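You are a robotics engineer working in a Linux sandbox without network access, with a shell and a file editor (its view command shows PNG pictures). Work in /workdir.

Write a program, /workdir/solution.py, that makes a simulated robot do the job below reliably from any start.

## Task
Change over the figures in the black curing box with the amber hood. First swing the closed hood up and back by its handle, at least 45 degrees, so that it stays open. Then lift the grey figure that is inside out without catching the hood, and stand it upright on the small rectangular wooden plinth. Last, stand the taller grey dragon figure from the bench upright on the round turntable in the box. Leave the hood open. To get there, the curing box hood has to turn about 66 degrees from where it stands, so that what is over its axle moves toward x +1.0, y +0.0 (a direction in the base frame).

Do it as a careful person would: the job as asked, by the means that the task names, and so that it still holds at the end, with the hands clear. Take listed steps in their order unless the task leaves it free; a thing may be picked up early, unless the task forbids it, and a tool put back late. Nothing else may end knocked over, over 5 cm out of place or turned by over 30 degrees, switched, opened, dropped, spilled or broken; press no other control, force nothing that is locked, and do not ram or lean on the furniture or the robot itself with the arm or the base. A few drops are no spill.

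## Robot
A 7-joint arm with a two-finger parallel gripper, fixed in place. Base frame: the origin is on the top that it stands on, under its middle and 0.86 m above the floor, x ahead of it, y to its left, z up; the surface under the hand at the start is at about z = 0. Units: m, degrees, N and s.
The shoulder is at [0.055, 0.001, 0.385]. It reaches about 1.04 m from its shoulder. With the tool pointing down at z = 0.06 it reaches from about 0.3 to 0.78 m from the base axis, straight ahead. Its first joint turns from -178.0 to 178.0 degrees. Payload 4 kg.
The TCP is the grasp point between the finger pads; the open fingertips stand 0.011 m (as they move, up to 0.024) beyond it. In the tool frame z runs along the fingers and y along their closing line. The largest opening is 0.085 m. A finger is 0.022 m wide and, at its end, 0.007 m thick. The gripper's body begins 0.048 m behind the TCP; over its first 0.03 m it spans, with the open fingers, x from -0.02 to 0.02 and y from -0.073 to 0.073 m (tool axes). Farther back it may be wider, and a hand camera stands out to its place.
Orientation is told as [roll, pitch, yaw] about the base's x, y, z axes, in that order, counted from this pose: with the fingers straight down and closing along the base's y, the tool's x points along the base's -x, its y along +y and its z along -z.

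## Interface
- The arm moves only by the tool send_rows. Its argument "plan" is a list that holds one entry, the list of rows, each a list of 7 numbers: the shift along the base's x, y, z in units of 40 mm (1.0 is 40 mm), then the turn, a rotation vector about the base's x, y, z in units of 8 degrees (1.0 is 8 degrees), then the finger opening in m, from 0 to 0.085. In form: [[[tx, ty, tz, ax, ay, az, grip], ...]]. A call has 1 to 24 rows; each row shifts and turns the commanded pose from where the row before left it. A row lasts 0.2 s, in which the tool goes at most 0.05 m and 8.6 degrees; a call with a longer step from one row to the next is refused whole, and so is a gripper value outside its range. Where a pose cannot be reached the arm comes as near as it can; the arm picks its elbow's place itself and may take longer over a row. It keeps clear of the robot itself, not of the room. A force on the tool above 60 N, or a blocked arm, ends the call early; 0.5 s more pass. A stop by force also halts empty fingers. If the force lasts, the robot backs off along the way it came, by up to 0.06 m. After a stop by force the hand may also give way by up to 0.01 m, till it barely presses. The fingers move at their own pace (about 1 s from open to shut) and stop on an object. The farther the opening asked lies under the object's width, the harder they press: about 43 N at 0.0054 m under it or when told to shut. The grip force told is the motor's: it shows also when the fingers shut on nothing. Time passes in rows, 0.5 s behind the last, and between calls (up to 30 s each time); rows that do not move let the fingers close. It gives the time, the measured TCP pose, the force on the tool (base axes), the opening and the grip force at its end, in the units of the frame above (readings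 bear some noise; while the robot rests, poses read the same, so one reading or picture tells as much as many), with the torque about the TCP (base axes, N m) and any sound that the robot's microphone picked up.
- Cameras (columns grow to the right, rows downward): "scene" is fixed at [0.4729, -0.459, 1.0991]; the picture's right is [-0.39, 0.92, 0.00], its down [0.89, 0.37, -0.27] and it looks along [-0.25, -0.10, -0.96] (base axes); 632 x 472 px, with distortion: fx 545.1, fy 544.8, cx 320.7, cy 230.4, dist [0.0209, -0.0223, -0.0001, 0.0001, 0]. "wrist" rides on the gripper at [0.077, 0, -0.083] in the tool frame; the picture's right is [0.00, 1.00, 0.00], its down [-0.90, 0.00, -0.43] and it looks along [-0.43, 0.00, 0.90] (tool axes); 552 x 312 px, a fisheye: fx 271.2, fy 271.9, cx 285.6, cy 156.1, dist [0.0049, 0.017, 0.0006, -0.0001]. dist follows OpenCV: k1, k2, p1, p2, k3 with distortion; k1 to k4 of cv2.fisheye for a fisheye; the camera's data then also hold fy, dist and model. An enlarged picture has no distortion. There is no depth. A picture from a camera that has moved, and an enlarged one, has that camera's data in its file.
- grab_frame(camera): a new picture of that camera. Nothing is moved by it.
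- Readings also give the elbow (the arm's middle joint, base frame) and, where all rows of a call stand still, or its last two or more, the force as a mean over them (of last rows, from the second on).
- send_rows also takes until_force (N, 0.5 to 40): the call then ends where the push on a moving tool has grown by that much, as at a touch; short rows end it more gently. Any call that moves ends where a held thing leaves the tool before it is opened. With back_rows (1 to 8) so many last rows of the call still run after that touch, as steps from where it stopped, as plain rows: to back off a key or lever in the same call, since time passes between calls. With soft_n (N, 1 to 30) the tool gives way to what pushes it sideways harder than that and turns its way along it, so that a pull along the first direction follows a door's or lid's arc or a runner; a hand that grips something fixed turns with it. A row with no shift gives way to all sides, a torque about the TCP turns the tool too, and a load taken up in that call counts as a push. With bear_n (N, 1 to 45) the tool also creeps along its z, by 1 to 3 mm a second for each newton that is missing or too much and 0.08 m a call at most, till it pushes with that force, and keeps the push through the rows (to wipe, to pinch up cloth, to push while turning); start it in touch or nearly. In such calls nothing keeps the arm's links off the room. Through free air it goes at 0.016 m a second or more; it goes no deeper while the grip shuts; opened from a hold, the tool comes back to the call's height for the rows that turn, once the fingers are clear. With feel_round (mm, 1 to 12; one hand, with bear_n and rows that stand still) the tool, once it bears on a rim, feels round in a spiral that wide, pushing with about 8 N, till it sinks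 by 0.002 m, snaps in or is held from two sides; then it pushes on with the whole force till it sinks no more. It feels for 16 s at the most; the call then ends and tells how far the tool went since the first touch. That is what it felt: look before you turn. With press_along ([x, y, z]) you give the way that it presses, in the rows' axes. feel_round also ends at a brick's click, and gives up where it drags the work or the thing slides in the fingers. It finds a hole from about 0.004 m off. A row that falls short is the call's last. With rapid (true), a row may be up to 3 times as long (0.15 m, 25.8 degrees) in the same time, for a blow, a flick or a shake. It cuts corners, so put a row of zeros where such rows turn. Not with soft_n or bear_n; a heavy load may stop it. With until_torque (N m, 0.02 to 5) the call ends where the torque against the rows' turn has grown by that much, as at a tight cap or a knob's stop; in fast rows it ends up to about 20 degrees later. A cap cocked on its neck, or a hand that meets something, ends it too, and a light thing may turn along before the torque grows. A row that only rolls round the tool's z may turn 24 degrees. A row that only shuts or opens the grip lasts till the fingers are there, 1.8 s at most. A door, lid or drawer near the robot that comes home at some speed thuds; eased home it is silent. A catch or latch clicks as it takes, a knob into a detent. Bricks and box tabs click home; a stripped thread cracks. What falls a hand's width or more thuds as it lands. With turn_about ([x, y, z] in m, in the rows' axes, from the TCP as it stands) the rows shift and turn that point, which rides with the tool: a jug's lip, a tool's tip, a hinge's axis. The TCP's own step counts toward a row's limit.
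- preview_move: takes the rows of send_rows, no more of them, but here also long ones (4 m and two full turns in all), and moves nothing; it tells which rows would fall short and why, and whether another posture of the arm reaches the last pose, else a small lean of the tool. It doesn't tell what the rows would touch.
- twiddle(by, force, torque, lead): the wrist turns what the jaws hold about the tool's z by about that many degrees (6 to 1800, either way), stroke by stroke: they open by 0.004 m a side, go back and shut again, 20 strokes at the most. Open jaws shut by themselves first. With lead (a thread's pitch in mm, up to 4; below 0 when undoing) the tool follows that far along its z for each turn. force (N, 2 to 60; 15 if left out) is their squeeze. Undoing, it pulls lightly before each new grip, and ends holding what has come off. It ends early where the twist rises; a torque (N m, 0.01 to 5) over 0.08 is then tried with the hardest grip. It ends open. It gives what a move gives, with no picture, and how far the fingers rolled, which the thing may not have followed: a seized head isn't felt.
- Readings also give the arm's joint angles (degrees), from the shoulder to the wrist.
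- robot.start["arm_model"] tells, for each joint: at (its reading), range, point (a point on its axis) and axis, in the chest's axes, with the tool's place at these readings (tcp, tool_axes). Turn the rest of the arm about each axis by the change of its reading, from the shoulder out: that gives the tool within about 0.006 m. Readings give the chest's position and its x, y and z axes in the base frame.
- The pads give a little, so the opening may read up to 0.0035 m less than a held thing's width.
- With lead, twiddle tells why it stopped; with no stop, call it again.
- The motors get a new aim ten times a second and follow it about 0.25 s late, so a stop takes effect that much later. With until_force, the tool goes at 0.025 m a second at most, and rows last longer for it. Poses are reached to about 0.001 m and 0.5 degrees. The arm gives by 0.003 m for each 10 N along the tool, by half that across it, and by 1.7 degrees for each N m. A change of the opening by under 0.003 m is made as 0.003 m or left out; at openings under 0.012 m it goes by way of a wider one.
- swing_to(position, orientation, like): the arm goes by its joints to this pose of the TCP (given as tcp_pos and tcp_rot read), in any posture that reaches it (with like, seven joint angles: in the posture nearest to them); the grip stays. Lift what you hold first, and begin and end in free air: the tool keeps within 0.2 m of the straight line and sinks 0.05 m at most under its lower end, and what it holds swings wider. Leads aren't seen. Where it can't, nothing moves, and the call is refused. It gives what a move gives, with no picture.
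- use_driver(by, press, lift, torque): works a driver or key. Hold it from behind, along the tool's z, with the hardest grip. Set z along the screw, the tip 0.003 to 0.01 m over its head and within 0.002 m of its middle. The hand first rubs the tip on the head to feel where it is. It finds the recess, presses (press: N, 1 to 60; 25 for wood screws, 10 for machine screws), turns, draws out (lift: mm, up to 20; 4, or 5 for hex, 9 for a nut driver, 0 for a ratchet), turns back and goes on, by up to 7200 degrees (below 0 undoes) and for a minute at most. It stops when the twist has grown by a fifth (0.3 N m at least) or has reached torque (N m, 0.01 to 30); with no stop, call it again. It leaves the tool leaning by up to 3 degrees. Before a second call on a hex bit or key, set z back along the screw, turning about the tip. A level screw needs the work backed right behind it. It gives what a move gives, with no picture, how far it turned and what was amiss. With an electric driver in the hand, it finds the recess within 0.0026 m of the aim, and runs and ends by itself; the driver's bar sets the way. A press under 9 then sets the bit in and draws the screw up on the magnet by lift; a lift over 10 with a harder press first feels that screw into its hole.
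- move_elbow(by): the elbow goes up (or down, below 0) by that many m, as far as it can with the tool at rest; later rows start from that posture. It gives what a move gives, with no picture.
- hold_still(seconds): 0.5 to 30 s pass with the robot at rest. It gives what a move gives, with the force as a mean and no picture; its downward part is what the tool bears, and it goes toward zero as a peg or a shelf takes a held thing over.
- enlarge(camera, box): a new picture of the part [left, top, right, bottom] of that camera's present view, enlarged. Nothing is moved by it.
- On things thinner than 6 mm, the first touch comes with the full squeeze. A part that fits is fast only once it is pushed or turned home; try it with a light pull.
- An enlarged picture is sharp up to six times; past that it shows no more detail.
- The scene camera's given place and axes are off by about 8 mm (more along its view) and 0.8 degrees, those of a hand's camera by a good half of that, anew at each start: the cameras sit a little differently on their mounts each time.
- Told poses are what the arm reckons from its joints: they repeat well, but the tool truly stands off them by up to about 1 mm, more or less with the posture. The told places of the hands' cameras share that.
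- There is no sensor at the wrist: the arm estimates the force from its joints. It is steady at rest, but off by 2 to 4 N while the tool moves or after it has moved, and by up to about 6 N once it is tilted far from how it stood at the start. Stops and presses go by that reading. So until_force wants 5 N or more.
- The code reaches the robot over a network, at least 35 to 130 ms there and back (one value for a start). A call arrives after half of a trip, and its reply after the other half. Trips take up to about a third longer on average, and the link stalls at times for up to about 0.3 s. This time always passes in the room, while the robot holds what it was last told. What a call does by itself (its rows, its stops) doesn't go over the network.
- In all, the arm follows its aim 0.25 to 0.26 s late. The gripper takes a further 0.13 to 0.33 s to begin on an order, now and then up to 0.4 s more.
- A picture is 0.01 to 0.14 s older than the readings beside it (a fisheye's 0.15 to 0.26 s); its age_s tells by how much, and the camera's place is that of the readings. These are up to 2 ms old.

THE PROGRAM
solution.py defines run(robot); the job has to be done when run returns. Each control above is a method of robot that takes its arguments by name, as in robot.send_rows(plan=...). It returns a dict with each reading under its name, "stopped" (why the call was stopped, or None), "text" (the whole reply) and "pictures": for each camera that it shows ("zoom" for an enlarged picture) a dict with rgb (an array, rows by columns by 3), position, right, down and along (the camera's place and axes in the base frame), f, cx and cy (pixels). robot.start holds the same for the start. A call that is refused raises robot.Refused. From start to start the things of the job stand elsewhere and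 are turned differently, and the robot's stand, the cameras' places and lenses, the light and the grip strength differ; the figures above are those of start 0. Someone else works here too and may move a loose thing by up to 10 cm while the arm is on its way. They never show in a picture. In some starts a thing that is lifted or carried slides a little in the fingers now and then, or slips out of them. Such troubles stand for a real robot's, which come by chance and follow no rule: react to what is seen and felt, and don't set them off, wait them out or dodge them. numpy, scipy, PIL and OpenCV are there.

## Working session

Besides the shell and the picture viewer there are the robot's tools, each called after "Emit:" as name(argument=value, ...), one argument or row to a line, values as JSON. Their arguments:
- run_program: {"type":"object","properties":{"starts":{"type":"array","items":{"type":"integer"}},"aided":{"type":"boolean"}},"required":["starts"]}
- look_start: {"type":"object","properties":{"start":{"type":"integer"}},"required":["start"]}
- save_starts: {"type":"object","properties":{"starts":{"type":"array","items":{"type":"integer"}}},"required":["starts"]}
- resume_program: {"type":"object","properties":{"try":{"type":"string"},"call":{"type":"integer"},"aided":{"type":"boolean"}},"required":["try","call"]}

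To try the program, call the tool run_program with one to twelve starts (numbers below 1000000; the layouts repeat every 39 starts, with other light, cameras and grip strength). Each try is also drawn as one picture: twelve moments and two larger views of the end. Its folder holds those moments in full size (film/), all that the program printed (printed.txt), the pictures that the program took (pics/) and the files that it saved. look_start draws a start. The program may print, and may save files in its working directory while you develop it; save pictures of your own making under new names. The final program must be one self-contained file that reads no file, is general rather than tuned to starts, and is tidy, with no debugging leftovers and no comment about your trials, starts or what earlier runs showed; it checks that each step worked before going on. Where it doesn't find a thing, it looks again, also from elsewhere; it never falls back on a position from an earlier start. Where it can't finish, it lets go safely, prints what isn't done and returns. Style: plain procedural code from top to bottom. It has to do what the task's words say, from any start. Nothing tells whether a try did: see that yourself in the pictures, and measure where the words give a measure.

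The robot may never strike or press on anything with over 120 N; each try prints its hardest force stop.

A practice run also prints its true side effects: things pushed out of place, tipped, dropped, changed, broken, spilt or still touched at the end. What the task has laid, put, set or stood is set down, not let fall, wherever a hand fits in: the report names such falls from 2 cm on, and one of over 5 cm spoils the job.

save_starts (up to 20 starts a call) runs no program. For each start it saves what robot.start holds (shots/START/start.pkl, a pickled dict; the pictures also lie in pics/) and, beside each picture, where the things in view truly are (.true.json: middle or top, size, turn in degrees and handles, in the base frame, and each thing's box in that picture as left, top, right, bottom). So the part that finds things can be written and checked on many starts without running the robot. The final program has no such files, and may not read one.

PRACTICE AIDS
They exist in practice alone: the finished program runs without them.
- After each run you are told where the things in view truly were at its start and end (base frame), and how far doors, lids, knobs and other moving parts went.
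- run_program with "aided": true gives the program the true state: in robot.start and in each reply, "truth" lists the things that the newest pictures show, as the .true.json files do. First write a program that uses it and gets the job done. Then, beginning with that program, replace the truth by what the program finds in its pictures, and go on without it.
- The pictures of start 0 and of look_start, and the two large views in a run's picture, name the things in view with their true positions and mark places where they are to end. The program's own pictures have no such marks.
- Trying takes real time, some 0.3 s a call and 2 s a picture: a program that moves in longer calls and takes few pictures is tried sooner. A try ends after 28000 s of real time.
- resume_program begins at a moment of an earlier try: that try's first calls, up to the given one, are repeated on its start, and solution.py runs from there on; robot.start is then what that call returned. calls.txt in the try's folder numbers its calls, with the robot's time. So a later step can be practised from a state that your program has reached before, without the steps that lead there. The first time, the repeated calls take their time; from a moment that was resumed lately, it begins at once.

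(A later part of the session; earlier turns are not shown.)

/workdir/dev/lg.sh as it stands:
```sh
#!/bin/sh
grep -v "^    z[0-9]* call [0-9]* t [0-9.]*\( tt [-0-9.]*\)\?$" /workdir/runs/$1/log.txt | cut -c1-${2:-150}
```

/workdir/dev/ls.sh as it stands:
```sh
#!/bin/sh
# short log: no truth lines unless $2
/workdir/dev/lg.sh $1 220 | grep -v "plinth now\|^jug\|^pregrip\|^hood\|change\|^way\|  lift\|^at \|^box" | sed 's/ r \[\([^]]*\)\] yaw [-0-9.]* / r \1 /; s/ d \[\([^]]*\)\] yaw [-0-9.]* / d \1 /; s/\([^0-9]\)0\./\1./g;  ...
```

Emit:
run_program(
  starts=[2,3,0,15,12,14],
  aided=true,
)

```text
start 2: the program ran to its end; ended at 274 s after 191 calls; force stops 0; side effects: none; picture: runs/025_start2/film.png
truly, at the start (base frame, m): curing box hood middle [0.464, -0.69, 0.125], turned to -0.0 degrees (shut 0.0, open 85.0); statue plinth middle [0.083, -0.619, 0.013], turned 14.0 degrees; raw dragon casting middle [0.082, -0.737, 0.053], turned -74.0 degrees; water jug middle [0.145, -0.38, 0.073], turned -90.0 degrees
truly, at the end (base frame, m): curing box hood middle [0.603, -0.69, 0.158], turned to 71.0 degrees (shut 0.0, open 85.0); raw robot casting middle [0.078, -0.617, 0.061], turned -27.0 degrees; statue plinth middle [0.083, -0.619, 0.013], turned 14.0 degrees; raw dragon casting middle [0.459, -0.687, 0.101], turned 43.0 degrees; curing box turntable top top [0.465, -0.69, 0.048], turned -91.0 degrees; water jug middle [0.145, -0.38, 0.073], turned -90.0 degrees; curing box start button middle [0.32, -0.62, 0.043], slid to -0.0 (shut 0.0, open 0.002); ultrasonic bath start button middle [0.392, -0.415, 0.103], slid to -0.0 (shut 0.0, open 0.002); cleaning tank middle [0.52, -0.42, 0.118], turned 0.0 degrees; curing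 box turntable middle [0.465, -0.69, 0.045], turned to 1.0 degrees (shut 0.0, open 360.0)
truly, parts that move: curing box hood turns from 0 (shut) to 85 (open) degrees: -0 at the start, -0 to 72.7 on the way, 71 at the end; ultrasonic bath start button slides from 0 (shut) to 2 (open) mm: -0 at the start, -0 to -0 on the way, -0 at the end; ultrasonic bath time knob turns from 0 (shut) to 60 (open) degrees: 0 at the start, 0 to 0 on the way, 0 at the end; curing box start button slides from 0 (shut) to 2 (open) mm: -0 at the start, -0 to -0 on the way, -0 at the end; paint mixer shake button slides from 0 (shut) to 2 (open) mm: -0 at the start, -0 to -0 on the way, -0 at the end; badge press lever turns from 0 (shut) to 35 (open) degrees: -0 at the start, -0 to -0 on the way, -0 at the end; paint mixer spinning cup turns from 0 (shut) to 360 (open) degrees: 0 at the start, 0 to 0 on the way, 0 at the end; badge press ram slides from 0 (shut) to 87 (open) mm: -0 at the start, -0 to -0 on the way, -0 at the end

start 3: the program ran to its end; ended at 277 s after 216 calls; force stops 0; side effects: none; picture: runs/025_start3/film.png
truly, at the start (base frame, m): curing box hood middle [0.464, -0.64, 0.125], turned to -0.0 degrees (shut 0.0, open 85.0); statue plinth middle [0.182, -0.767, 0.013], turned -56.0 degrees; raw dragon casting middle [0.135, -0.591, 0.053], turned 70.0 degrees; water jug middle [0.145, -0.33, 0.073], turned -90.0 degrees
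truly, at the end (base frame, m): curing box hood middle [0.607, -0.64, 0.157], turned to 72.8 degrees (shut 0.0, open 85.0); raw robot casting middle [0.189, -0.77, 0.061], turned 152.0 degrees; statue plinth middle [0.182, -0.767, 0.013], turned -56.0 degrees; raw dragon casting middle [0.465, -0.642, 0.101], turned 61.0 degrees; curing box turntable top top [0.465, -0.64, 0.048], turned -94.0 degrees; water jug middle [0.145, -0.33, 0.073], turned -90.0 degrees; curing box start button middle [0.32, -0.57, 0.043], slid to -0.0 (shut 0.0, open 0.002); ultrasonic bath start button middle [0.392, -0.365, 0.103], slid to -0.0 (shut 0.0, open 0.002); ultrasonic bath time knob middle [0.39, -0.31, 0.109], turned to 0.0 degrees (shut 0.0, open 60.0); cleaning tank middle [0.52, -0.37, 0.118], turned 0.0 degrees; curing box turntable middle [0.465, -0.64, 0.045], turned to 4.4 degrees (shut 0.0, open 360.0)
truly, parts that move: curing box hood turns from 0 (shut) to 85 (open) degrees: -0 at the start, -0 to 74.4 on the way, 72.8 at the end; ultrasonic bath start button slides from 0 (shut) to 2 (open) mm: -0 at the start, -0 to -0 on the way, -0 at the end; ultrasonic bath time knob turns from 0 (shut) to 60 (open) degrees: 0 at the start, 0 to 0 on the way, 0 at the end; curing box start button slides from 0 (shut) to 2 (open) mm: -0 at the start, -0 to -0 on the way, -0 at the end; paint mixer shake button slides from 0 (shut) to 2 (open) mm: -0 at the start, -0 to -0 on the way, -0 at the end; badge press lever turns from 0 (shut) to 35 (open) degrees: -0 at the start, -0 to -0 on the way, -0 at the end; paint mixer spinning cup turns from 0 (shut) to 360 (open) degrees: 0 at the start, 0 to 0 on the way, 0 at the end; badge press ram slides from 0 (shut) to 87 (open)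 mm: -0 at the start, -0 to -0 on the way, -0 at the end

start 0: the program ran to its end; ended at 254 s after 183 calls; force stops 0; side effects: none; picture: runs/025_start0/film.png
truly, at the start (base frame, m): curing box hood middle [0.464, -0.69, 0.125], turned to -0.0 degrees (shut 0.0, open 85.0); statue plinth middle [0.018, -0.703, 0.013], turned 2.0 degrees; raw dragon casting middle [0.278, -0.399, 0.053], turned 126.0 degrees; water jug middle [0.145, -0.38, 0.073], turned -90.0 degrees
truly, at the end (base frame, m): curing box hood middle [0.606, -0.69, 0.157], turned to 72.4 degrees (shut 0.0, open 85.0); raw robot casting middle [0.016, -0.701, 0.061], turned 152.0 degrees; statue plinth middle [0.018, -0.703, 0.013], turned 2.0 degrees; raw dragon casting middle [0.462, -0.688, 0.101], turned -10.0 degrees; curing box turntable top top [0.465, -0.69, 0.048], turned -92.0 degrees; water jug middle [0.145, -0.38, 0.073], turned -90.0 degrees; curing box start button middle [0.32, -0.62, 0.043], slid to -0.0 (shut 0.0, open 0.002); ultrasonic bath start button middle [0.392, -0.415, 0.103], slid to -0.0 (shut 0.0, open 0.002); ultrasonic bath time knob middle [0.39, -0.36, 0.109], turned to 0.0 degrees (shut 0.0, open 60.0); bright paint pot middle [0.231, -0.82, 0.023], turned 0.0 degrees; cleaning tank middle [0.52, -0.42, 0.118], turned 0.0 degrees; curing box turntable middle [0.465, -0.69, 0.045], turned to 2.3 degrees (shut 0.0, open 360.0); sponge middle [0.011, -0.82, 0.016]
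truly, parts that move: curing box hood turns from 0 (shut) to 85 (open) degrees: -0 at the start, -0 to 74.5 on the way, 72.4 at the end; ultrasonic bath start button slides from 0 (shut) to 2 (open) mm: -0 at the start, -0 to -0 on the way, -0 at the end; ultrasonic bath time knob turns from 0 (shut) to 60 (open) degrees: 0 at the start, 0 to 0 on the way, 0 at the end; curing box start button slides from 0 (shut) to 2 (open) mm: -0 at the start, -0 to -0 on the way, -0 at the end; pickup winder wire spool turns from 0 (shut) to 360 (open) degrees: 0 at the start, 0 to 0 on the way, 0 at the end; paint mixer shake button slides from 0 (shut) to 2 (open) mm: -0 at the start, -0 to -0 on the way, -0 at the end; badge press lever turns from 0 (shut) to 35 (open) degrees: -0 at the start, -0 to -0 on the way, -0 at the end; paint mixer spinning cup turns from 0 (shut) to 360 (open) degrees: 0 at the start, 0 to 0 on the way, 0 at the end

start 15: the program ran to its end; ended at 230 s after 168 calls; force stops 0; side effects: none; picture: runs/025_start15/film.png
truly, at the start (base frame, m): curing box hood middle [0.464, -0.64, 0.125], turned to -0.0 degrees (shut 0.0, open 85.0); statue plinth middle [0.214, -0.689, 0.013], turned -11.0 degrees; raw dragon casting middle [0.292, -0.37, 0.053], turned 156.0 degrees; resin casting manual middle [0.533, -0.014, 0.455], turned -90.0 degrees; turntable manual middle [0.54, 0.004, 0.455], turned -90.0 degrees; drum tuning manual middle [0.537, 0.022, 0.455], turned -90.0 degrees; patch wiring manual middle [0.542, 0.04, 0.455], turned -90.0 degrees; room acoustics manual middle [0.532, 0.058, 0.455], turned -90.0 degrees; mic placement manual middle [0.532, 0.076, 0.455], turned -90.0 degrees; tape deck manual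 middle [0.537, 0.112, 0.455], turned -90.0 degrees; soldering station heat knob middle [0.433, 0.105, 0.245], turned to -0.0 degrees (shut 0.0, open 270.0); bright paint pot middle [0.652, -0.406, 0.583], turned -91.0 degrees; soldering station power switch middle [0.429, 0.205, 0.24], turned to -0.0 degrees (shut 0.0, open 44.0); ultrasonic bath time knob middle [0.39, -0.31, 0.109], turned to 0.0 degrees (shut 0.0, open 60.0); bright paint pot middle [0.652, -0.449, 0.583], turned -104.0 degrees; pickup winder zero button middle [0.325, -0.078, 0.063], slid to -0.0 (shut 0.0, open 0.002)
truly, at the end (base frame, m): curing box hood middle [0.604, -0.64, 0.158], turned to 71.4 degrees (shut 0.0, open 85.0); raw robot casting middle [0.213, -0.691, 0.061], turned -125.0 degrees; statue plinth middle [0.214, -0.689, 0.013], turned -11.0 degrees; raw dragon casting middle [0.467, -0.635, 0.101], turned 116.0 degrees; curing box turntable top top [0.465, -0.64, 0.048], turned -87.0 degrees; water jug middle [0.145, -0.33, 0.073], turned -90.0 degrees; curing box start button middle [0.32, -0.57, 0.043], slid to -0.0 (shut 0.0, open 0.002); ultrasonic bath start button middle [0.392, -0.365, 0.103], slid to -0.0 (shut 0.0, open 0.002); ultrasonic bath time knob middle [0.39, -0.31, 0.109], turned to 0.0 degrees (shut 0.0, open 60.0); bright paint pot middle [0.247, -0.77, 0.023], turned 0.0 degrees; cleaning tank middle [0.52, -0.37, 0.118], turned 0.0 degrees; curing box turntable middle [0.465, -0.64, 0.045], turned to -3.2 degrees (shut 0.0, open 360.0); sponge middle [0.027, -0.77, 0.016]
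truly, parts that move: curing box hood turns from 0 (shut) to 85 (open) degrees: -0 at the start, -0 to 73.4 on the way, 71.4 at the end; soldering station heat knob turns from 0 (shut) to 270 (open) degrees: -0 at the start, -0 to -0 on the way, -0 at the end; soldering station power switch turns from 0 (shut) to 44 (open) degrees: -0 at the start, -0 to -0 on the way, -0 at the end; ultrasonic bath time knob turns from 0 (shut) to 60 (open) degrees: 0 at the start, 0 to 0 on the way, 0 at the end; pickup winder zero button slides from 0 (shut) to 2 (open) mm: -0 at the start, -0 to -0 on the way, -0 at the end; ultrasonic bath start button slides from 0 (shut) to 2 (open) mm: -0 at the start, -0 to -0 on the way, -0 at the end; curing box start button slides from 0 (shut) to 2 (open) mm: -0 at the start, -0 to -0 on the way, -0 at the end; paint mixer shake button slides from 0 (shut) to 2 (open) mm: -0 at the start, -0 to -0 on the way, -0 at the end

start 12: the program ran to its end; ended at 377 s after 302 calls; force stops 0; side effects: none; picture: runs/025_start12/film.png
truly, at the start (base frame, m): curing box hood middle [0.464, -0.69, 0.125], turned to -0.0 degrees (shut 0.0, open 85.0); statue plinth middle [0.218, -0.672, 0.013], turned -157.0 degrees; raw dragon casting middle [0.278, -0.504, 0.053], turned -72.0 degrees; resin casting manual middle [0.533, -0.064, 0.455], turned -90.0 degrees; turntable manual middle [0.54, -0.046, 0.455], turned -90.0 degrees; drum tuning manual middle [0.537, -0.028, 0.455], turned -90.0 degrees; patch wiring manual middle [0.542, -0.01, 0.455], turned -90.0 degrees; room acoustics manual middle [0.532, 0.008, 0.455], turned -90.0 degrees; mic placement manual middle [0.532, 0.026, 0.455], turned -90.0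 degrees; valve data manual middle [0.541, 0.044, 0.455], turned -90.0 degrees; tape deck manual middle [0.537, 0.062, 0.455], turned -90.0 degrees; soldering station heat knob middle [0.433, 0.055, 0.245], turned to -0.0 degrees (shut 0.0, open 270.0); ultrasonic bath time knob middle [0.39, -0.36, 0.109], turned to 0.0 degrees (shut 0.0, open 60.0); pickup winder zero button middle [0.325, -0.128, 0.063], slid to -0.0 (shut 0.0, open 0.002); ultrasonic bath start button middle [0.392, -0.415, 0.103], slid to -0.0 (shut 0.0, open 0.002); cleaning tank middle [0.52, -0.42, 0.118], turned 0.0 degrees
truly, at the end (base frame, m): curing box hood middle [0.606, -0.69, 0.157], turned to 72.6 degrees (shut 0.0, open 85.0); raw robot casting middle [0.217, -0.672, 0.061], turned 67.0 degrees; statue plinth middle [0.218, -0.672, 0.013], turned -157.0 degrees; raw dragon casting middle [0.467, -0.691, 0.101], turned -146.0 degrees; curing box turntable top top [0.465, -0.69, 0.048], turned -92.0 degrees; sponge middle [-0.014, -0.82, 0.016]; bright paint pot middle [0.206, -0.87, 0.023], turned 0.0 degrees; bright paint pot middle [0.206, -0.82, 0.023], turned 0.0 degrees; bright paint pot middle [0.206, -0.92, 0.023], turned 0.0 degrees; badge press lever middle [0.348, -1.1, 0.331], turned to -0.0 degrees (shut 0.0, open 35.0); badge blank middle [0.185, -1.06, 0.003], turned -90.0 degrees; badge press ram middle [0.37, -1.1, 0.183], slid to -0.0 (shut 0.0, open 0.087); badge blank middle [0.185, -1.14, 0.003], turned -90.0 degrees
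truly, parts that move: curing box hood turns from 0 (shut) to 85 (open) degrees: -0 at the start, -0 to 74.7 on the way, 72.6 at the end; soldering station heat knob turns from 0 (shut) to 270 (open) degrees: -0 at the start, -0 to -0 on the way, -0 at the end; ultrasonic bath time knob turns from 0 (shut) to 60 (open) degrees: 0 at the start, 0 to 0 on the way, 0 at the end; pickup winder zero button slides from 0 (shut) to 2 (open) mm: -0 at the start, -0 to -0 on the way, -0 at the end; ultrasonic bath start button slides from 0 (shut) to 2 (open) mm: -0 at the start, -0 to -0 on the way, -0 at the end; curing box start button slides from 0 (shut) to 2 (open) mm: -0 at the start, -0 to -0 on the way, -0 at the end; paint mixer shake button slides from 0 (shut) to 2 (open) mm: -0 at the start, -0 to -0 on the way, -0 at the end; badge press lever turns from 0 (shut) to 35 (open) degrees: -0 at the start, -0 to -0 on the way, -0 at the end
Stopped, since the dragon was not found. Not done: stand the dragon on the turntable.

start 14: the program ran to its end; ended at 247 s after 183 calls; force stops 0; side effects: none; picture: runs/025_start14/film.png
truly, at the start (base frame, m): curing box hood middle [0.464, -0.69, 0.125], turned to -0.0 degrees (shut 0.0, open 85.0); statue plinth middle [0.061, -0.654, 0.013], turned 160.0 degrees; raw dragon casting middle [0.024, -0.481, 0.053], turned -151.0 degrees; resin casting manual middle [0.533, -0.064, 0.455], turned -90.0 degrees; turntable manual middle [0.54, -0.046, 0.455], turned -90.0 degrees; drum tuning manual middle [0.537, -0.028, 0.455], turned -90.0 degrees; patch wiring manual middle [0.542, -0.01, 0.455], turned -90.0 degrees; room acoustics manual middle [0.532, 0.008, 0.455], turned -90.0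 degrees; mic placement manual middle [0.532, 0.026, 0.455], turned -90.0 degrees; valve data manual middle [0.541, 0.044, 0.455], turned -90.0 degrees; tape deck manual middle [0.537, 0.062, 0.455], turned -90.0 degrees; soldering station heat knob middle [0.433, 0.055, 0.245], turned to -0.0 degrees (shut 0.0, open 270.0); bright paint pot middle [0.652, -0.37, 0.583], turned -115.0 degrees; soldering station power switch middle [0.429, 0.155, 0.24], turned to -0.0 degrees (shut 0.0, open 44.0); bright paint pot middle [0.652, -0.413, 0.583], turned -78.0 degrees; pickup winder zero button middle [0.325, -0.128, 0.063], slid to -0.0 (shut 0.0, open 0.002)
truly, at the end (base frame, m): curing box hood middle [0.605, -0.69, 0.158], turned to 71.9 degrees (shut 0.0, open 85.0); raw robot casting middle [0.059, -0.655, 0.061], turned -130.0 degrees; statue plinth middle [0.061, -0.654, 0.013], turned 160.0 degrees; raw dragon casting middle [0.464, -0.688, 0.101], turned -150.0 degrees; curing box turntable top top [0.465, -0.69, 0.048], turned -89.0 degrees; water jug middle [0.145, -0.38, 0.073], turned -90.0 degrees; curing box start button middle [0.32, -0.62, 0.043], slid to -0.0 (shut 0.0, open 0.002); ultrasonic bath start button middle [0.392, -0.415, 0.103], slid to -0.0 (shut 0.0, open 0.002); bright paint pot middle [0.253, -0.82, 0.023], turned 0.0 degrees; cleaning tank middle [0.52, -0.42, 0.118], turned 0.0 degrees; curing box turntable middle [0.465, -0.69, 0.045], turned to -1.2 degrees (shut 0.0, open 360.0); sponge middle [0.033, -0.82, 0.016]
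truly, parts that move: curing box hood turns from 0 (shut) to 85 (open) degrees: -0 at the start, -0 to 73.7 on the way, 71.9 at the end; soldering station heat knob turns from 0 (shut) to 270 (open) degrees: -0 at the start, -0 to -0 on the way, -0 at the end; soldering station power switch turns from 0 (shut) to 44 (open) degrees: -0 at the start, -0 to -0 on the way, -0 at the end; pickup winder zero button slides from 0 (shut) to 2 (open) mm: -0 at the start, -0 to -0 on the way, -0 at the end; ultrasonic bath start button slides from 0 (shut) to 2 (open) mm: -0 at the start, -0 to -0 on the way, -0 at the end; ultrasonic bath time knob turns from 0 (shut) to 60 (open) degrees: 0 at the start, 0 to 0 on the way, 0 at the end; curing box start button slides from 0 (shut) to 2 (open) mm: -0 at the start, -0 to -0 on the way, -0 at the end; paint mixer shake button slides from 0 (shut) to 2 (open) mm: -0 at the start, -0 to -0 on the way, -0 at the end
```

```bash
cd /workdir; wc -l src/*; dev/ls.sh 025_start12 | cut -c1-220 | tail -80
```

```text
  127 src/a_head.py
  154 src/b_see.py
  128 src/c_move.py
  268 src/d_find.py
  199 src/e_plan.py
  328 src/f_job.py
 1204 total
plinth [.22 -.672 .0] .84
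fit dragon [.279 -.505 289.2] .77 1.39
fit robot figure [.443 -.691 69.0] .76 1.16
grasp [.44 -.69 .097 .0 -38.0 -20.0] rel 89 [1.5 1.51] [1.5]
last look .43
closed .0627 27.6
 h(.92 .92 t0) h(.81 .81 t0) h(.66 .66 t0) h(.7 .7 t0)
touch 0 .0627
fit robot figure [.219 -.673 70.05] .76 1.34
plinth [.22 -.673 .0] .77
fit dragon [.279 -.505 286.95] .76 1.4
grasp [.284 -.514 .074 .0 -32.0 44.0] rel -117 [2.23 2.42] [2.23]
last look .72
closed .0486 28.4
 h(.98 .98 t0) h(.91 .91 t0) h(.13 .59 t5) h(.38 .72 t3)
touch 2 .0475
fit dragon [.468 -.691 216.45] .39 .88
lying dragon [.535 -.671 186.0 -1.5] .34 .32
plinth [.22 -.672 .0] .76
fit dragon [.468 -.691 218.25] .4 .89
lying dragon [.481 -.764 -7.95 281.1] .54 .18
fit dragon [.335 -.746 59.7] .29 .48
lying dragon [.249 -.651 330.0 256.5] .69 .21
fit dragon [.314 -.695 270.0] .3 .47
lying dragon [.253 -.65 319.8 267.0] .67 .19
fit dragon [.377 -.475 147.75] .41 .57
lying dragon [.38 -.575 90.0 93.0] .25 .46
fit dragon [.303 -.701 147.3] .37 .57
lying dragon [.231 -.67 337.05 276.6] .62 .31
fit dragon [.377 -.497 195.0] .51 .63
lying dragon [.398 -.494 -6.0 75.0] -.0 .56
fit dragon [.262 -.703 149.25] .34 .52
lying dragon [.193 -.677 349.5 19.5] .5 .29
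fit dragon [.215 -.874 228.3] .18 .56
lying dragon [.209 -.914 306.75 304.5] .02 .49
fit dragon [.212 -.924 315.0] .09 .43
lying dragon [.206 -.914 328.5 279.6] .05 .5
fit dragon [.4 -.435 88.95] .36 .46
lying dragon [.27 -.27 90.0 237.0] -.01 .41
fit dragon [.4 -.951 282.45] .19 .34
lying dragon [.277 -1.124 -3.3 67.5] .49 .34
fit dragon [.304 -1.157 74.25] .15 .31
lying dragon [.292 -1.126 175.95 278.4] .5 .44
fit dragon [.185 -1.046 84.0] .3 .91
lying dragon [.185 -1.12 87.75 270.0] .58 .42
fit dragon [.002 -.847 277.5] .05 .36
lying dragon [-.02 -.775 273.3 99.6] .6 .26
fit dragon [.003 -.847 285.0] .08 .35
lying dragon [-.02 -.775 273.0 102.0] .53 .27
end 377.2
```

```bash
cd /workdir; cat src/a_head.py src/b_see.py src/c_move.py
```

```text
"""Change over the figures in the curing box: open the hood, robot figure out, dragon in."""
import itertools
from types import SimpleNamespace

import cv2
import numpy as np
from scipy.ndimage import distance_transform_edt, gaussian_filter, map_coordinates, maximum_filter
from scipy.optimize import least_squares
from scipy.spatial.transform import Rotation

UP = np.array([0.0, 0.0, 1.0])

# The curing box, in its own frame: origin on the bench under the turntable, x toward the hinge.
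BOX_SIZE = np.array([0.29, 0.23, 0.04])
BOX_MIDDLE = np.array([-0.03, 0.0, 0.0])
TABLE_RADIUS, TABLE_TOP = 0.058, 0.048
BUTTON = np.array([-0.145, 0.07, 0.046])
DISPLAY = np.array([-0.145, -0.025, 0.041])
HINGE = np.array([0.092, 0.0, 0.044])
HANDLE = np.array([-0.078, 0.0, 0.197])
HOOD_SIZE = np.array([0.182, 0.19, 0.128])
LAMP_POST = np.array([0.065, -0.07, 0.155])
HOOD_SWING, HOOD_OPEN = 73, 63
BENCH_SIZE, BENCH_MIDDLE = np.array([0.52, 0.8, 0.0]), np.array([-0.24, 0.0, 0.0])

# Space left to the machines beside the box, in its frame: x from, y from, y to, height.
MACHINES = [(-0.11, 0.165, 0.7, 0.114), (-0.02, 0.165, 0.7, 0.2), (-0.085, -0.7, -0.13, 0.1),
            (-0.2, -0.7, -0.34, 0.32), (-0.35, 0.46, 0.7, 0.15), (-0.07, 0.42, 0.7, 0.32)]
SHELF_CORNER = (-0.05, 0.46)

# Poses of the hand, in the box's frame, that show the bench and the box.
BENCH_LOOKS = [(-0.265, 0.24, 0.4, 0, 0, -40), (-0.385, 0.24, 0.38, 0, 0, 0), (-0.385, 0, 0.36, -20, 0, 0),
               (-0.245, -0.02, 0.32, -20, 15, 0)]
BOX_LOOKS = [(-0.285, 0.06, 0.32, 0, 0, 80), (-0.195, 0.05, 0.3, 0, -25, 0)]
HOOD_LOOK = (-0.15, 0.1, 0.31, 0, -25, -15)
BESIDE_HOOD = (-0.065, 0.1, 0.32)
REST = (-0.3, 0.15, 0.33, 0, 0, 0)

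# Places before the box from which a figure can be carried in past the button.
GATES = [(-0.225, -0.015, 0.0), (-0.225, 0.01, 0.0)]

# The loose things.
PLINTH_SIZE = np.array([0.1, 0.08, 0.025])
BASE_RADIUS, BASE_HEIGHT = 0.0255, 0.014
JUG_FOOT, JUG_RADIUS, JUG_HEIGHT = 0.05, 0.06, 0.145
JUG_HANDLE = np.array([[0.065, 0.0095, 0.13], [0.098, 0.0095, 0.128], [0.095, 0.0095, 0.03]])
CLUTTER_HEIGHT = 0.048

# The figures. Their marks are prominent points, in mm from the middle of the foot. A grip is the
# figure's turn against the hand, its leeway, the hand's shift to the side in m, and its cost.
ROBOT = dict(
    name="robot figure", height=0.08, grip_height=0.045, lean=38, lying_tilt=110,
    grips=[(0, 18, 0, 0), (180, 18, 0, 0), (90, 18, 0, 0.6), (-90, 18, 0, 0.6)],
    marks=[(18, -2, 66), (-19, 0, 66), (3, -3, 74), (-2, 1, 72), (9, 8, 64), (-5, 5, 64), (10, -6, 64),
           (-11, -6, 64), (15, 4, 66), (-12, 3, 62), (14, 11, 70), (-14, 11, 70), (0, -12, 56),
           (7, -19, 34), (5, -22, 24), (3, 19, 24), (-2, 19, 32)])
DRAGON = dict(
    name="dragon", height=0.106, grip_height=0.07, lean=32, lying_tilt=95,
    grips=[(10, 18, 0.002, 0), (62, 14, 0.011, 0.4), (-128, 14, -0.01, 0.4), (110, 10, -0.012, 1),
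           (180, 10, -0.004, 1.6)],
    marks=[(4, -9, 102), (-4, -9, 92), (-8, -7, 84), (-10, -1, 80), (-13, 5, 78), (-7, 6, 82), (-15, 13, 90),
           (-16, 19, 94), (-25, 17, 84), (-27, 23, 80), (-29, 14, 70), (-2, 9, 88), (4, 12, 92),
           (14, 16, 93), (28, 20, 82), (29, 15, 70), (13, 0, 56)])

# Balls that cover one half of the open hand: x, y, z and radius in mm, in the tool's frame.
HALF_HAND = np.array([
    (0, 47, 3, 9), (0, 51, -20, 14), (0, 55, -45, 19), (0, 50, -70, 22), (0, 18, -70, 23), (-33, 5, -88, 22),
    (97, 8, -101, 25), (72, 5, -100, 23), (63, 24, -150, 27), (0, 2, -110, 45), (0, 2, -160, 46),
    (0, 2, -220, 48), (0, 2, -300, 58)]) / 1000
HAND = np.concatenate([HALF_HAND, HALF_HAND * [1, -1, 1, 1]])
UPPER_ARM, FOREARM, WRIST_BACK, LONGEST_ARM = 0.42, 0.314, 0.31, 0.71
OPEN, TRAVEL_HEIGHT, STAND_OFF, CARRY_GAP = 0.085, 0.3, 0.07, 0.012
CELL = np.array([0.006, 0.006, 0.004])
CORNER = np.array([-0.75, -0.51, 0.0])

hand = SimpleNamespace()
room = SimpleNamespace(plinth=SimpleNamespace())


# ---------------------------------------------------------------- geometry

def unit(v):
    return v / (np.linalg.norm(v, axis=-1, keepdims=True) + 1e-12)


def turned(roll=0.0, pitch=0.0, yaw=0.0):
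    """Rotation matrices from angles in degrees, which may be arrays."""
    angles = np.stack(np.broadcast_arrays(roll, pitch, yaw), -1)
    matrices = Rotation.from_euler("xyz", angles.reshape(-1, 3), degrees=True).as_matrix()
    return matrices.reshape(angles.shape + (3,))


def placed(points, at, axes):
    """Points of a body, in the base frame, for one pose of the body or for many."""
    return np.asarray(at)[..., None, :] + np.asarray(points) @ np.swapaxes(axes, -1, -2)


def local(points, thing):
    return (points - thing.at) @ thing.axes


def body(at, axes):
    return SimpleNamespace(at=np.asarray(at, float), axes=axes)


def flat_body(pose):
    """A thing on the bench, from [x, y, yaw]."""
    return body(on_level(pose, 0.0), turned(yaw=pose[..., 2]))


def on_level(xy, z):
    return np.concatenate([xy[..., :2], np.broadcast_to(z, xy.shape[:-1])[..., None]], -1)


def grid(*ranges):
    return np.stack(np.meshgrid(*ranges, indexing="ij"), -1).reshape(-1, len(ranges))


def circle(radius, count=28):
    angle = np.linspace(0, 2 * np.pi, count, endpoint=False)
    return np.stack([radius * np.cos(angle), radius * np.sin(angle), 0 * angle], -1)


def rectangle(size, count=9):
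    corners = np.array([[1, 1, 0], [-1, 1, 0], [-1, -1, 0], [1, -1, 0], [1, 1, 0]]) * size / 2
    return np.concatenate([np.linspace(a, b, count) for a, b in zip(corners, corners[1:])])


# ---------------------------------------------------------------- pictures

def make_view(picture):
    """A pinhole picture with its camera's pose and the channels that are matched."""
    log = np.log(picture["rgb"].astype(np.float32) + 12)
    red, green, blue = log.transpose(2, 0, 1)
    down, right = np.gradient(gaussian_filter(log.mean(2), 1.0))
    edges = -(right + 1j * down) ** 2
    return SimpleNamespace(
        rgb=picture["rgb"], at=np.array(picture["position"], float), f=picture["f"],
        axes=np.column_stack([picture["right"], picture["down"], picture["along"]]),
        middle=np.array([picture["cx"], picture["cy"]]), blurred={},
        hidden=np.zeros(red.shape, bool),
        channels={"dark": -log.mean(2), "warm": red - blue, "grain": edges / (np.abs(edges) + 0.04 ** 2),
                  "purple": np.minimum(red, blue) - green + 0.3 * np.minimum(blue - red, 0.5),
                  "cyan": np.minimum(green, blue) - red})


def project(view, points):
    seen = (points - view.at) @ view.axes
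    return seen[..., :2] / np.maximum(seen[..., 2:], 1e-3) * view.f + view.middle


def rays(view, pixels):
    flat = (pixels - view.middle) / view.f
    return unit(on_level(flat, 1.0) @ view.axes.T)


def all_pixels(view):
    rows, columns = view.rgb.shape[:2]
    return np.stack(np.meshgrid(np.arange(columns), np.arange(rows)), -1)


def mask_fingers(view, tcp, tool, opening):
    along = rays(view, all_pixels(view)) @ tool
    eye = (view.at - tcp) @ tool
    tip = 0.027 - 0.014 * (opening / 0.085) ** 2
    for x in np.linspace(-0.012, 0.013, 11):
        reach = (x - eye[0]) / np.minimum(along[..., 0], -1e-6)
        outward = np.abs(eye[1] + reach * along[..., 1]) - opening / 2
        back = tip - eye[2] - reach * along[..., 2]
        view.hidden |= (back > 0) & (outward > -0.004) & (outward < 0.012 + 0.4 * back) | (back > tip + 0.04)


def sample(view, channel, pixels, blur=1.0):
    """A channel's values at these pixels; nan outside the picture and behind the fingers."""
    blur = max(0.7, round(2 * blur) / 2)
    if (channel, blur) not in view.blurred:
        smooth = gaussian_filter(view.channels[channel], blur)
        view.blurred[channel, blur] = np.where(view.hidden, np.nan, smooth)
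    return map_coordinates(view.blurred[channel, blur], [pixels[..., 1], pixels[..., 0]],
                           order=1, cval=np.nan)


def pixel_size(view, points):
    return float(np.median(np.linalg.norm(points - view.at, axis=-1))) / view.f


def grain(view, points, scale):
    """The edges at these points, as complex numbers whose phase is twice the edge's angle."""
    blur = 0.6 * scale / pixel_size(view, points[..., 0, :])
    return np.nan_to_num(sample(view, "grain", project(view, points), blur))


def loop_match(views, loops, scale):
    """How well the pictures' edges run along closed loops of points, up to 1."""
    total = 0.0
    for view in views:
        pixels = project(view, loops)
        along = unit(np.roll(pixels, -1, -2) - np.roll(pixels, 1, -2)) @ [1, -1j]
        total = total + (grain(view, loops, scale) * along ** 2).real.mean(-1)
    return total / len(views)


def edge_steps(view, channel, loops, scale):
    """Along closed loops of points: the channel's step from outside to inside, and weights."""
    pixels = project(view, loops)
    side = np.roll(pixels, -1, -2) - pixels
    middle = pixels + side / 2
    out = unit(side[..., ::-1] * [1, -1])
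    out *= np.sign(((middle - middle.mean(-2, keepdims=True)) * out).sum(-1, keepdims=True))
    reach = max(1.2, scale / pixel_size(view, loops[..., 0, :]))
    inside, outside = (sample(view, channel, middle + way * reach * out, reach / 2) for way in (-1, 1))
    length = np.linalg.norm(side, axis=-1)
    return inside - outside, length / length.sum(-1, keepdims=True)


def outline_match(views, channel, outline, height, at, axes, scale, contrast):
    """How well a prism's outline shows, from -1 to 1, for each pose of the middle of its foot."""
    foot = placed(outline, at, axes)
    axis = axes[..., None, :, 2]
    normal = placed(np.cross(np.roll(outline, -1, 0) - np.roll(outline, 1, 0), UP), 0 * at, axes)
    total, seen = 0.0, 0.0
    for view in views:
        to_eye = view.at - foot
        far = (normal * to_eye).sum(-1) * ((to_eye - axis * height / 2) * axis).sum(-1) < 0
        step, weight = edge_steps(view, channel, foot + far[..., None] * height * axis, scale)
        total = total + np.nansum(weight * np.tanh(step / contrast), -1)
        seen = seen + (weight * np.isfinite(step)).sum(-1)
    return total / np.maximum(seen, 0.5 + 0.25 * len(views))


def best_fit(score, poses, steps, scale, keep=6):
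    """Rate these poses coarsely, then refine the best few. Gives the best pose and its score."""
    steps = np.array(steps, float)
    rated = np.concatenate([score(part, scale) for part in np.array_split(poses, len(poses) // 8000 + 1)])
    leads = []
    for _ in range(keep):
        leads.append(poses[np.argmax(rated)])
        rated[(np.abs(poses - leads[-1]) <= 2.5 * steps).all(1)] = -np.inf
    leads = np.array(leads)
    moves = grid(*[(0, -1, 1)] * len(steps))
    for shrink in (0.6, 0.5, 0.4, 0.3, 0.25, 0.2, 0.15, 0.1, 0.07):
        trials = leads[:, None] + moves * steps * shrink
        rated = score(trials.reshape(-1, len(steps)), max(0.0012, scale * shrink)).reshape(keep, -1)
        leads = trials[np.arange(keep), rated.argmax(1)]
    return leads[rated.max(1).argmax()], rated.max()


def shifted(view, error):
    axes = view.axes @ Rotation.from_rotvec(error[3:]).as_matrix()
    return SimpleNamespace(**{**vars(view), "at": view.at + view.axes @ error[:3], "axes": axes})


def mounting_error(views):
    """The wrist camera's shift and turn on its mount that make these views agree."""
    sift = cv2.SIFT_create(contrastThreshold=0.015, enable_precise_upscale=True)
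    found = [sift.detectAndCompute(cv2.cvtColor(view.rgb, cv2.COLOR_RGB2GRAY), np.uint8(~view.hidden))
             for view in views]
    pairs = []
    for (a, (spots_a, marks_a)), (b, (spots_b, marks_b)) in itertools.combinations(zip(views, found), 2):
        if min(len(spots_a), len(spots_b)) > 1:
            same = [first for first, second in cv2.BFMatcher().knnMatch(marks_a, marks_b, k=2)
                    if first.distance < 0.75 * second.distance]
            pairs.append((a, np.reshape([spots_a[m.queryIdx].pt for m in same], (-1, 2)),
                          b, np.reshape([spots_b[m.trainIdx].pt for m in same], (-1, 2))))

    def misses(error):
        result = [np.zeros(0)]
        for a, pixels_a, b, pixels_b in pairs:
            a, b = shifted(a, error), shifted(b, error)
            rays_a, rays_b = rays(a, pixels_a), rays(b, pixels_b)
            plane_a, plane_b = np.cross(b.at - a.at, rays_a), np.cross(b.at - a.at, rays_b)
            result.append(a.f * (plane_a * rays_b).sum(1) / np.sqrt((plane_a ** 2 + plane_b ** 2).sum(1)))
        return np.concatenate(result)

    error, usual = np.zeros(6), np.array([0.004] * 3 + [0.008] * 3)
    for gate, softness in ((12, 3), (3, 1), (1.5, 0.5)):
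        good = np.abs(misses(error)) < gate
        error = least_squares(lambda e: np.r_[misses(e)[good], e / usual], error,
                              loss="soft_l1", f_scale=softness, x_scale=usual).x
    return error


# ---------------------------------------------------------------- moving
# A pose of the hand is [x, y, z, roll, pitch, yaw].

def tool_axes(pose):
    return turned(pose[..., 3], pose[..., 4], pose[..., 5]) * [-1, 1, -1]


def bearing(at):
    """The direction of a point from the shoulder."""
    return np.degrees(np.arctan2(at[..., 1] - hand.shoulder[1], at[..., 0] - hand.shoulder[0]))


def pose_of(at, angles):
    """The pose with its yaw counted so that no move between two poses passes the wrist's stop."""
    at, angles = np.broadcast_arrays(np.asarray(at, float), np.asarray(angles, float))
    yaw = bearing(at) + (angles[..., 2] - bearing(at)) % 360
    return np.concatenate([at, angles[..., :2], yaw[..., None]], -1)


def angles_of(tool):
    m = tool * [-1, 1, -1]
    return np.degrees(np.stack([np.arctan2(m[..., 2, 1], m[..., 2, 2]), -np.arcsin(np.clip(m[..., 2, 0], -1, 1)),
                                np.arctan2(m[..., 1, 0], m[..., 0, 0])], -1))


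def backed(pose, distance):
    """The pose drawn back along the fingers."""
    return np.concatenate([pose[..., :3] - distance * tool_axes(pose)[..., 2], pose[..., 3:]], -1)


def raised(pose, height):
    return pose + height * np.eye(6)[2]


def note(reply):
    hand.pose = pose_of(reply["tcp_pos"], reply["tcp_rot"])
    hand.width, hand.squeeze, hand.elbow = reply["width"], reply["finger_force"], np.array(reply["elbow"])
    return reply


def rows_along(poses):
    """One row from each pose to the next."""
    tools = tool_axes(poses)
    turns = Rotation.from_matrix(tools[1:] @ tools[:-1].transpose(0, 2, 1)).as_rotvec(degrees=True)
    return np.c_[np.diff(poses[:, :3], axis=0) / 0.04, turns / 8, [hand.grip] * len(turns)].tolist()


def send(rows, **options):
    """Run the rows. Says whether the robot stopped or fell short on the way."""
    for first in range(0, len(rows), 24):
        reply = note(hand.robot.send_rows(plan=[rows[first:first + 24]], **options))
        if reply["stopped"] or "out of reach" in reply["text"]:
            return True
    return False


def small_steps(poses, step):
    """The way from the hand's pose through these poses, in steps that one row can make."""
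    way = [hand.pose]
    for pose in poses:
        gap = pose - way[-1]
        count = int(max(np.linalg.norm(gap[:3]) / step, np.abs(gap[3:]).sum() / 8) + 0.99)
        way += list(np.linspace(way[-1], pose, count + 1)[1:])
    return np.array(way)


def move(*poses, step=0.04, **options):
    way = small_steps(poses, step)
    return send(rows_along(way), **options) if len(way) > 1 else False


def in_reach(poses):
    way = small_steps(poses, 0.02)
    way = way[np.linspace(0, len(way) - 1, 25).round().astype(int)]
    return "every row is in reach" in hand.robot.preview_move(plan=[rows_along(way)])["text"]


def keep_elbow_up():
    """An elbow that has drifted to the side would sweep the shelves when the arm folds."""
    arm = unit(backed(hand.pose, WRIST_BACK)[:3] - hand.shoulder)
    side = unit(np.cross(UP, arm))
    upper_arm = hand.elbow - hand.shoulder
    if abs(upper_arm @ side) > 0.6 * upper_arm @ np.cross(arm, side):
        note(hand.robot.move_elbow(by=0.2))


def set_grip(opening):
    hand.grip = opening
    send([[0, 0, 0, 0, 0, 0, opening]])


def take_view(target=None, radius=0.1):
    """A wrist picture round the target, or a wide one."""
    send([[0, 0, 0, 0, 0, 0, hand.grip]] * 2)
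    tool, lens = tool_axes(hand.pose), hand.lens
    centre, half = np.array([lens.cx, lens.size[1] / 2]), lens.size[1] / 2
    if target is not None:
        seen = ((target - hand.pose[:3]) @ tool - lens.at) @ lens.axes
        centre = [lens.cx, lens.cy] + lens.f * np.arccos(unit(seen)[2]) * unit(seen[:2])
        half = min(half, lens.f * radius / np.linalg.norm(seen))
    corner = np.clip(centre - half, 0, lens.size - 2 * half)
    reply = hand.robot.enlarge(camera="wrist", box=[int(v) for v in (*corner, *(corner + 2 * half))])
    view = shifted(make_view(reply["pictures"]["zoom"]), lens.error)
    mask_fingers(view, hand.pose[:3], tool, hand.width)
    return view


def begin(robot):
    start = robot.start
    hand.robot, hand.grip, hand.load = robot, OPEN, None
    hand.shoulder = np.array(start["chest position"]) + [0.055, 0, 0]
    note(start)
    picture, tool = start["pictures"]["wrist"], tool_axes(hand.pose)
    view = make_view(picture)
    hand.lens = SimpleNamespace(
        at=(view.at - hand.pose[:3]) @ tool, axes=tool.T @ view.axes, f=view.f, cx=picture["cx"],
        cy=picture["cy"], size=np.array(view.rgb.shape[1::-1]), error=np.zeros(6))


def pose_above(target):
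    """A pose that has the camera straight over the target, leaning outward if that is far."""
    span = min(np.linalg.norm((target - hand.shoulder)[:2]), 0.78)
    over = on_level(hand.shoulder + turned(yaw=bearing(target))[:, 0] * span, TRAVEL_HEIGHT + 0.01)
    pose = pose_of(over, [-max(0, span - 0.48) * 120, 10, bearing(target) + 90])
    pose[:2] -= (tool_axes(pose) @ hand.lens.at)[:2]
    return pose
```

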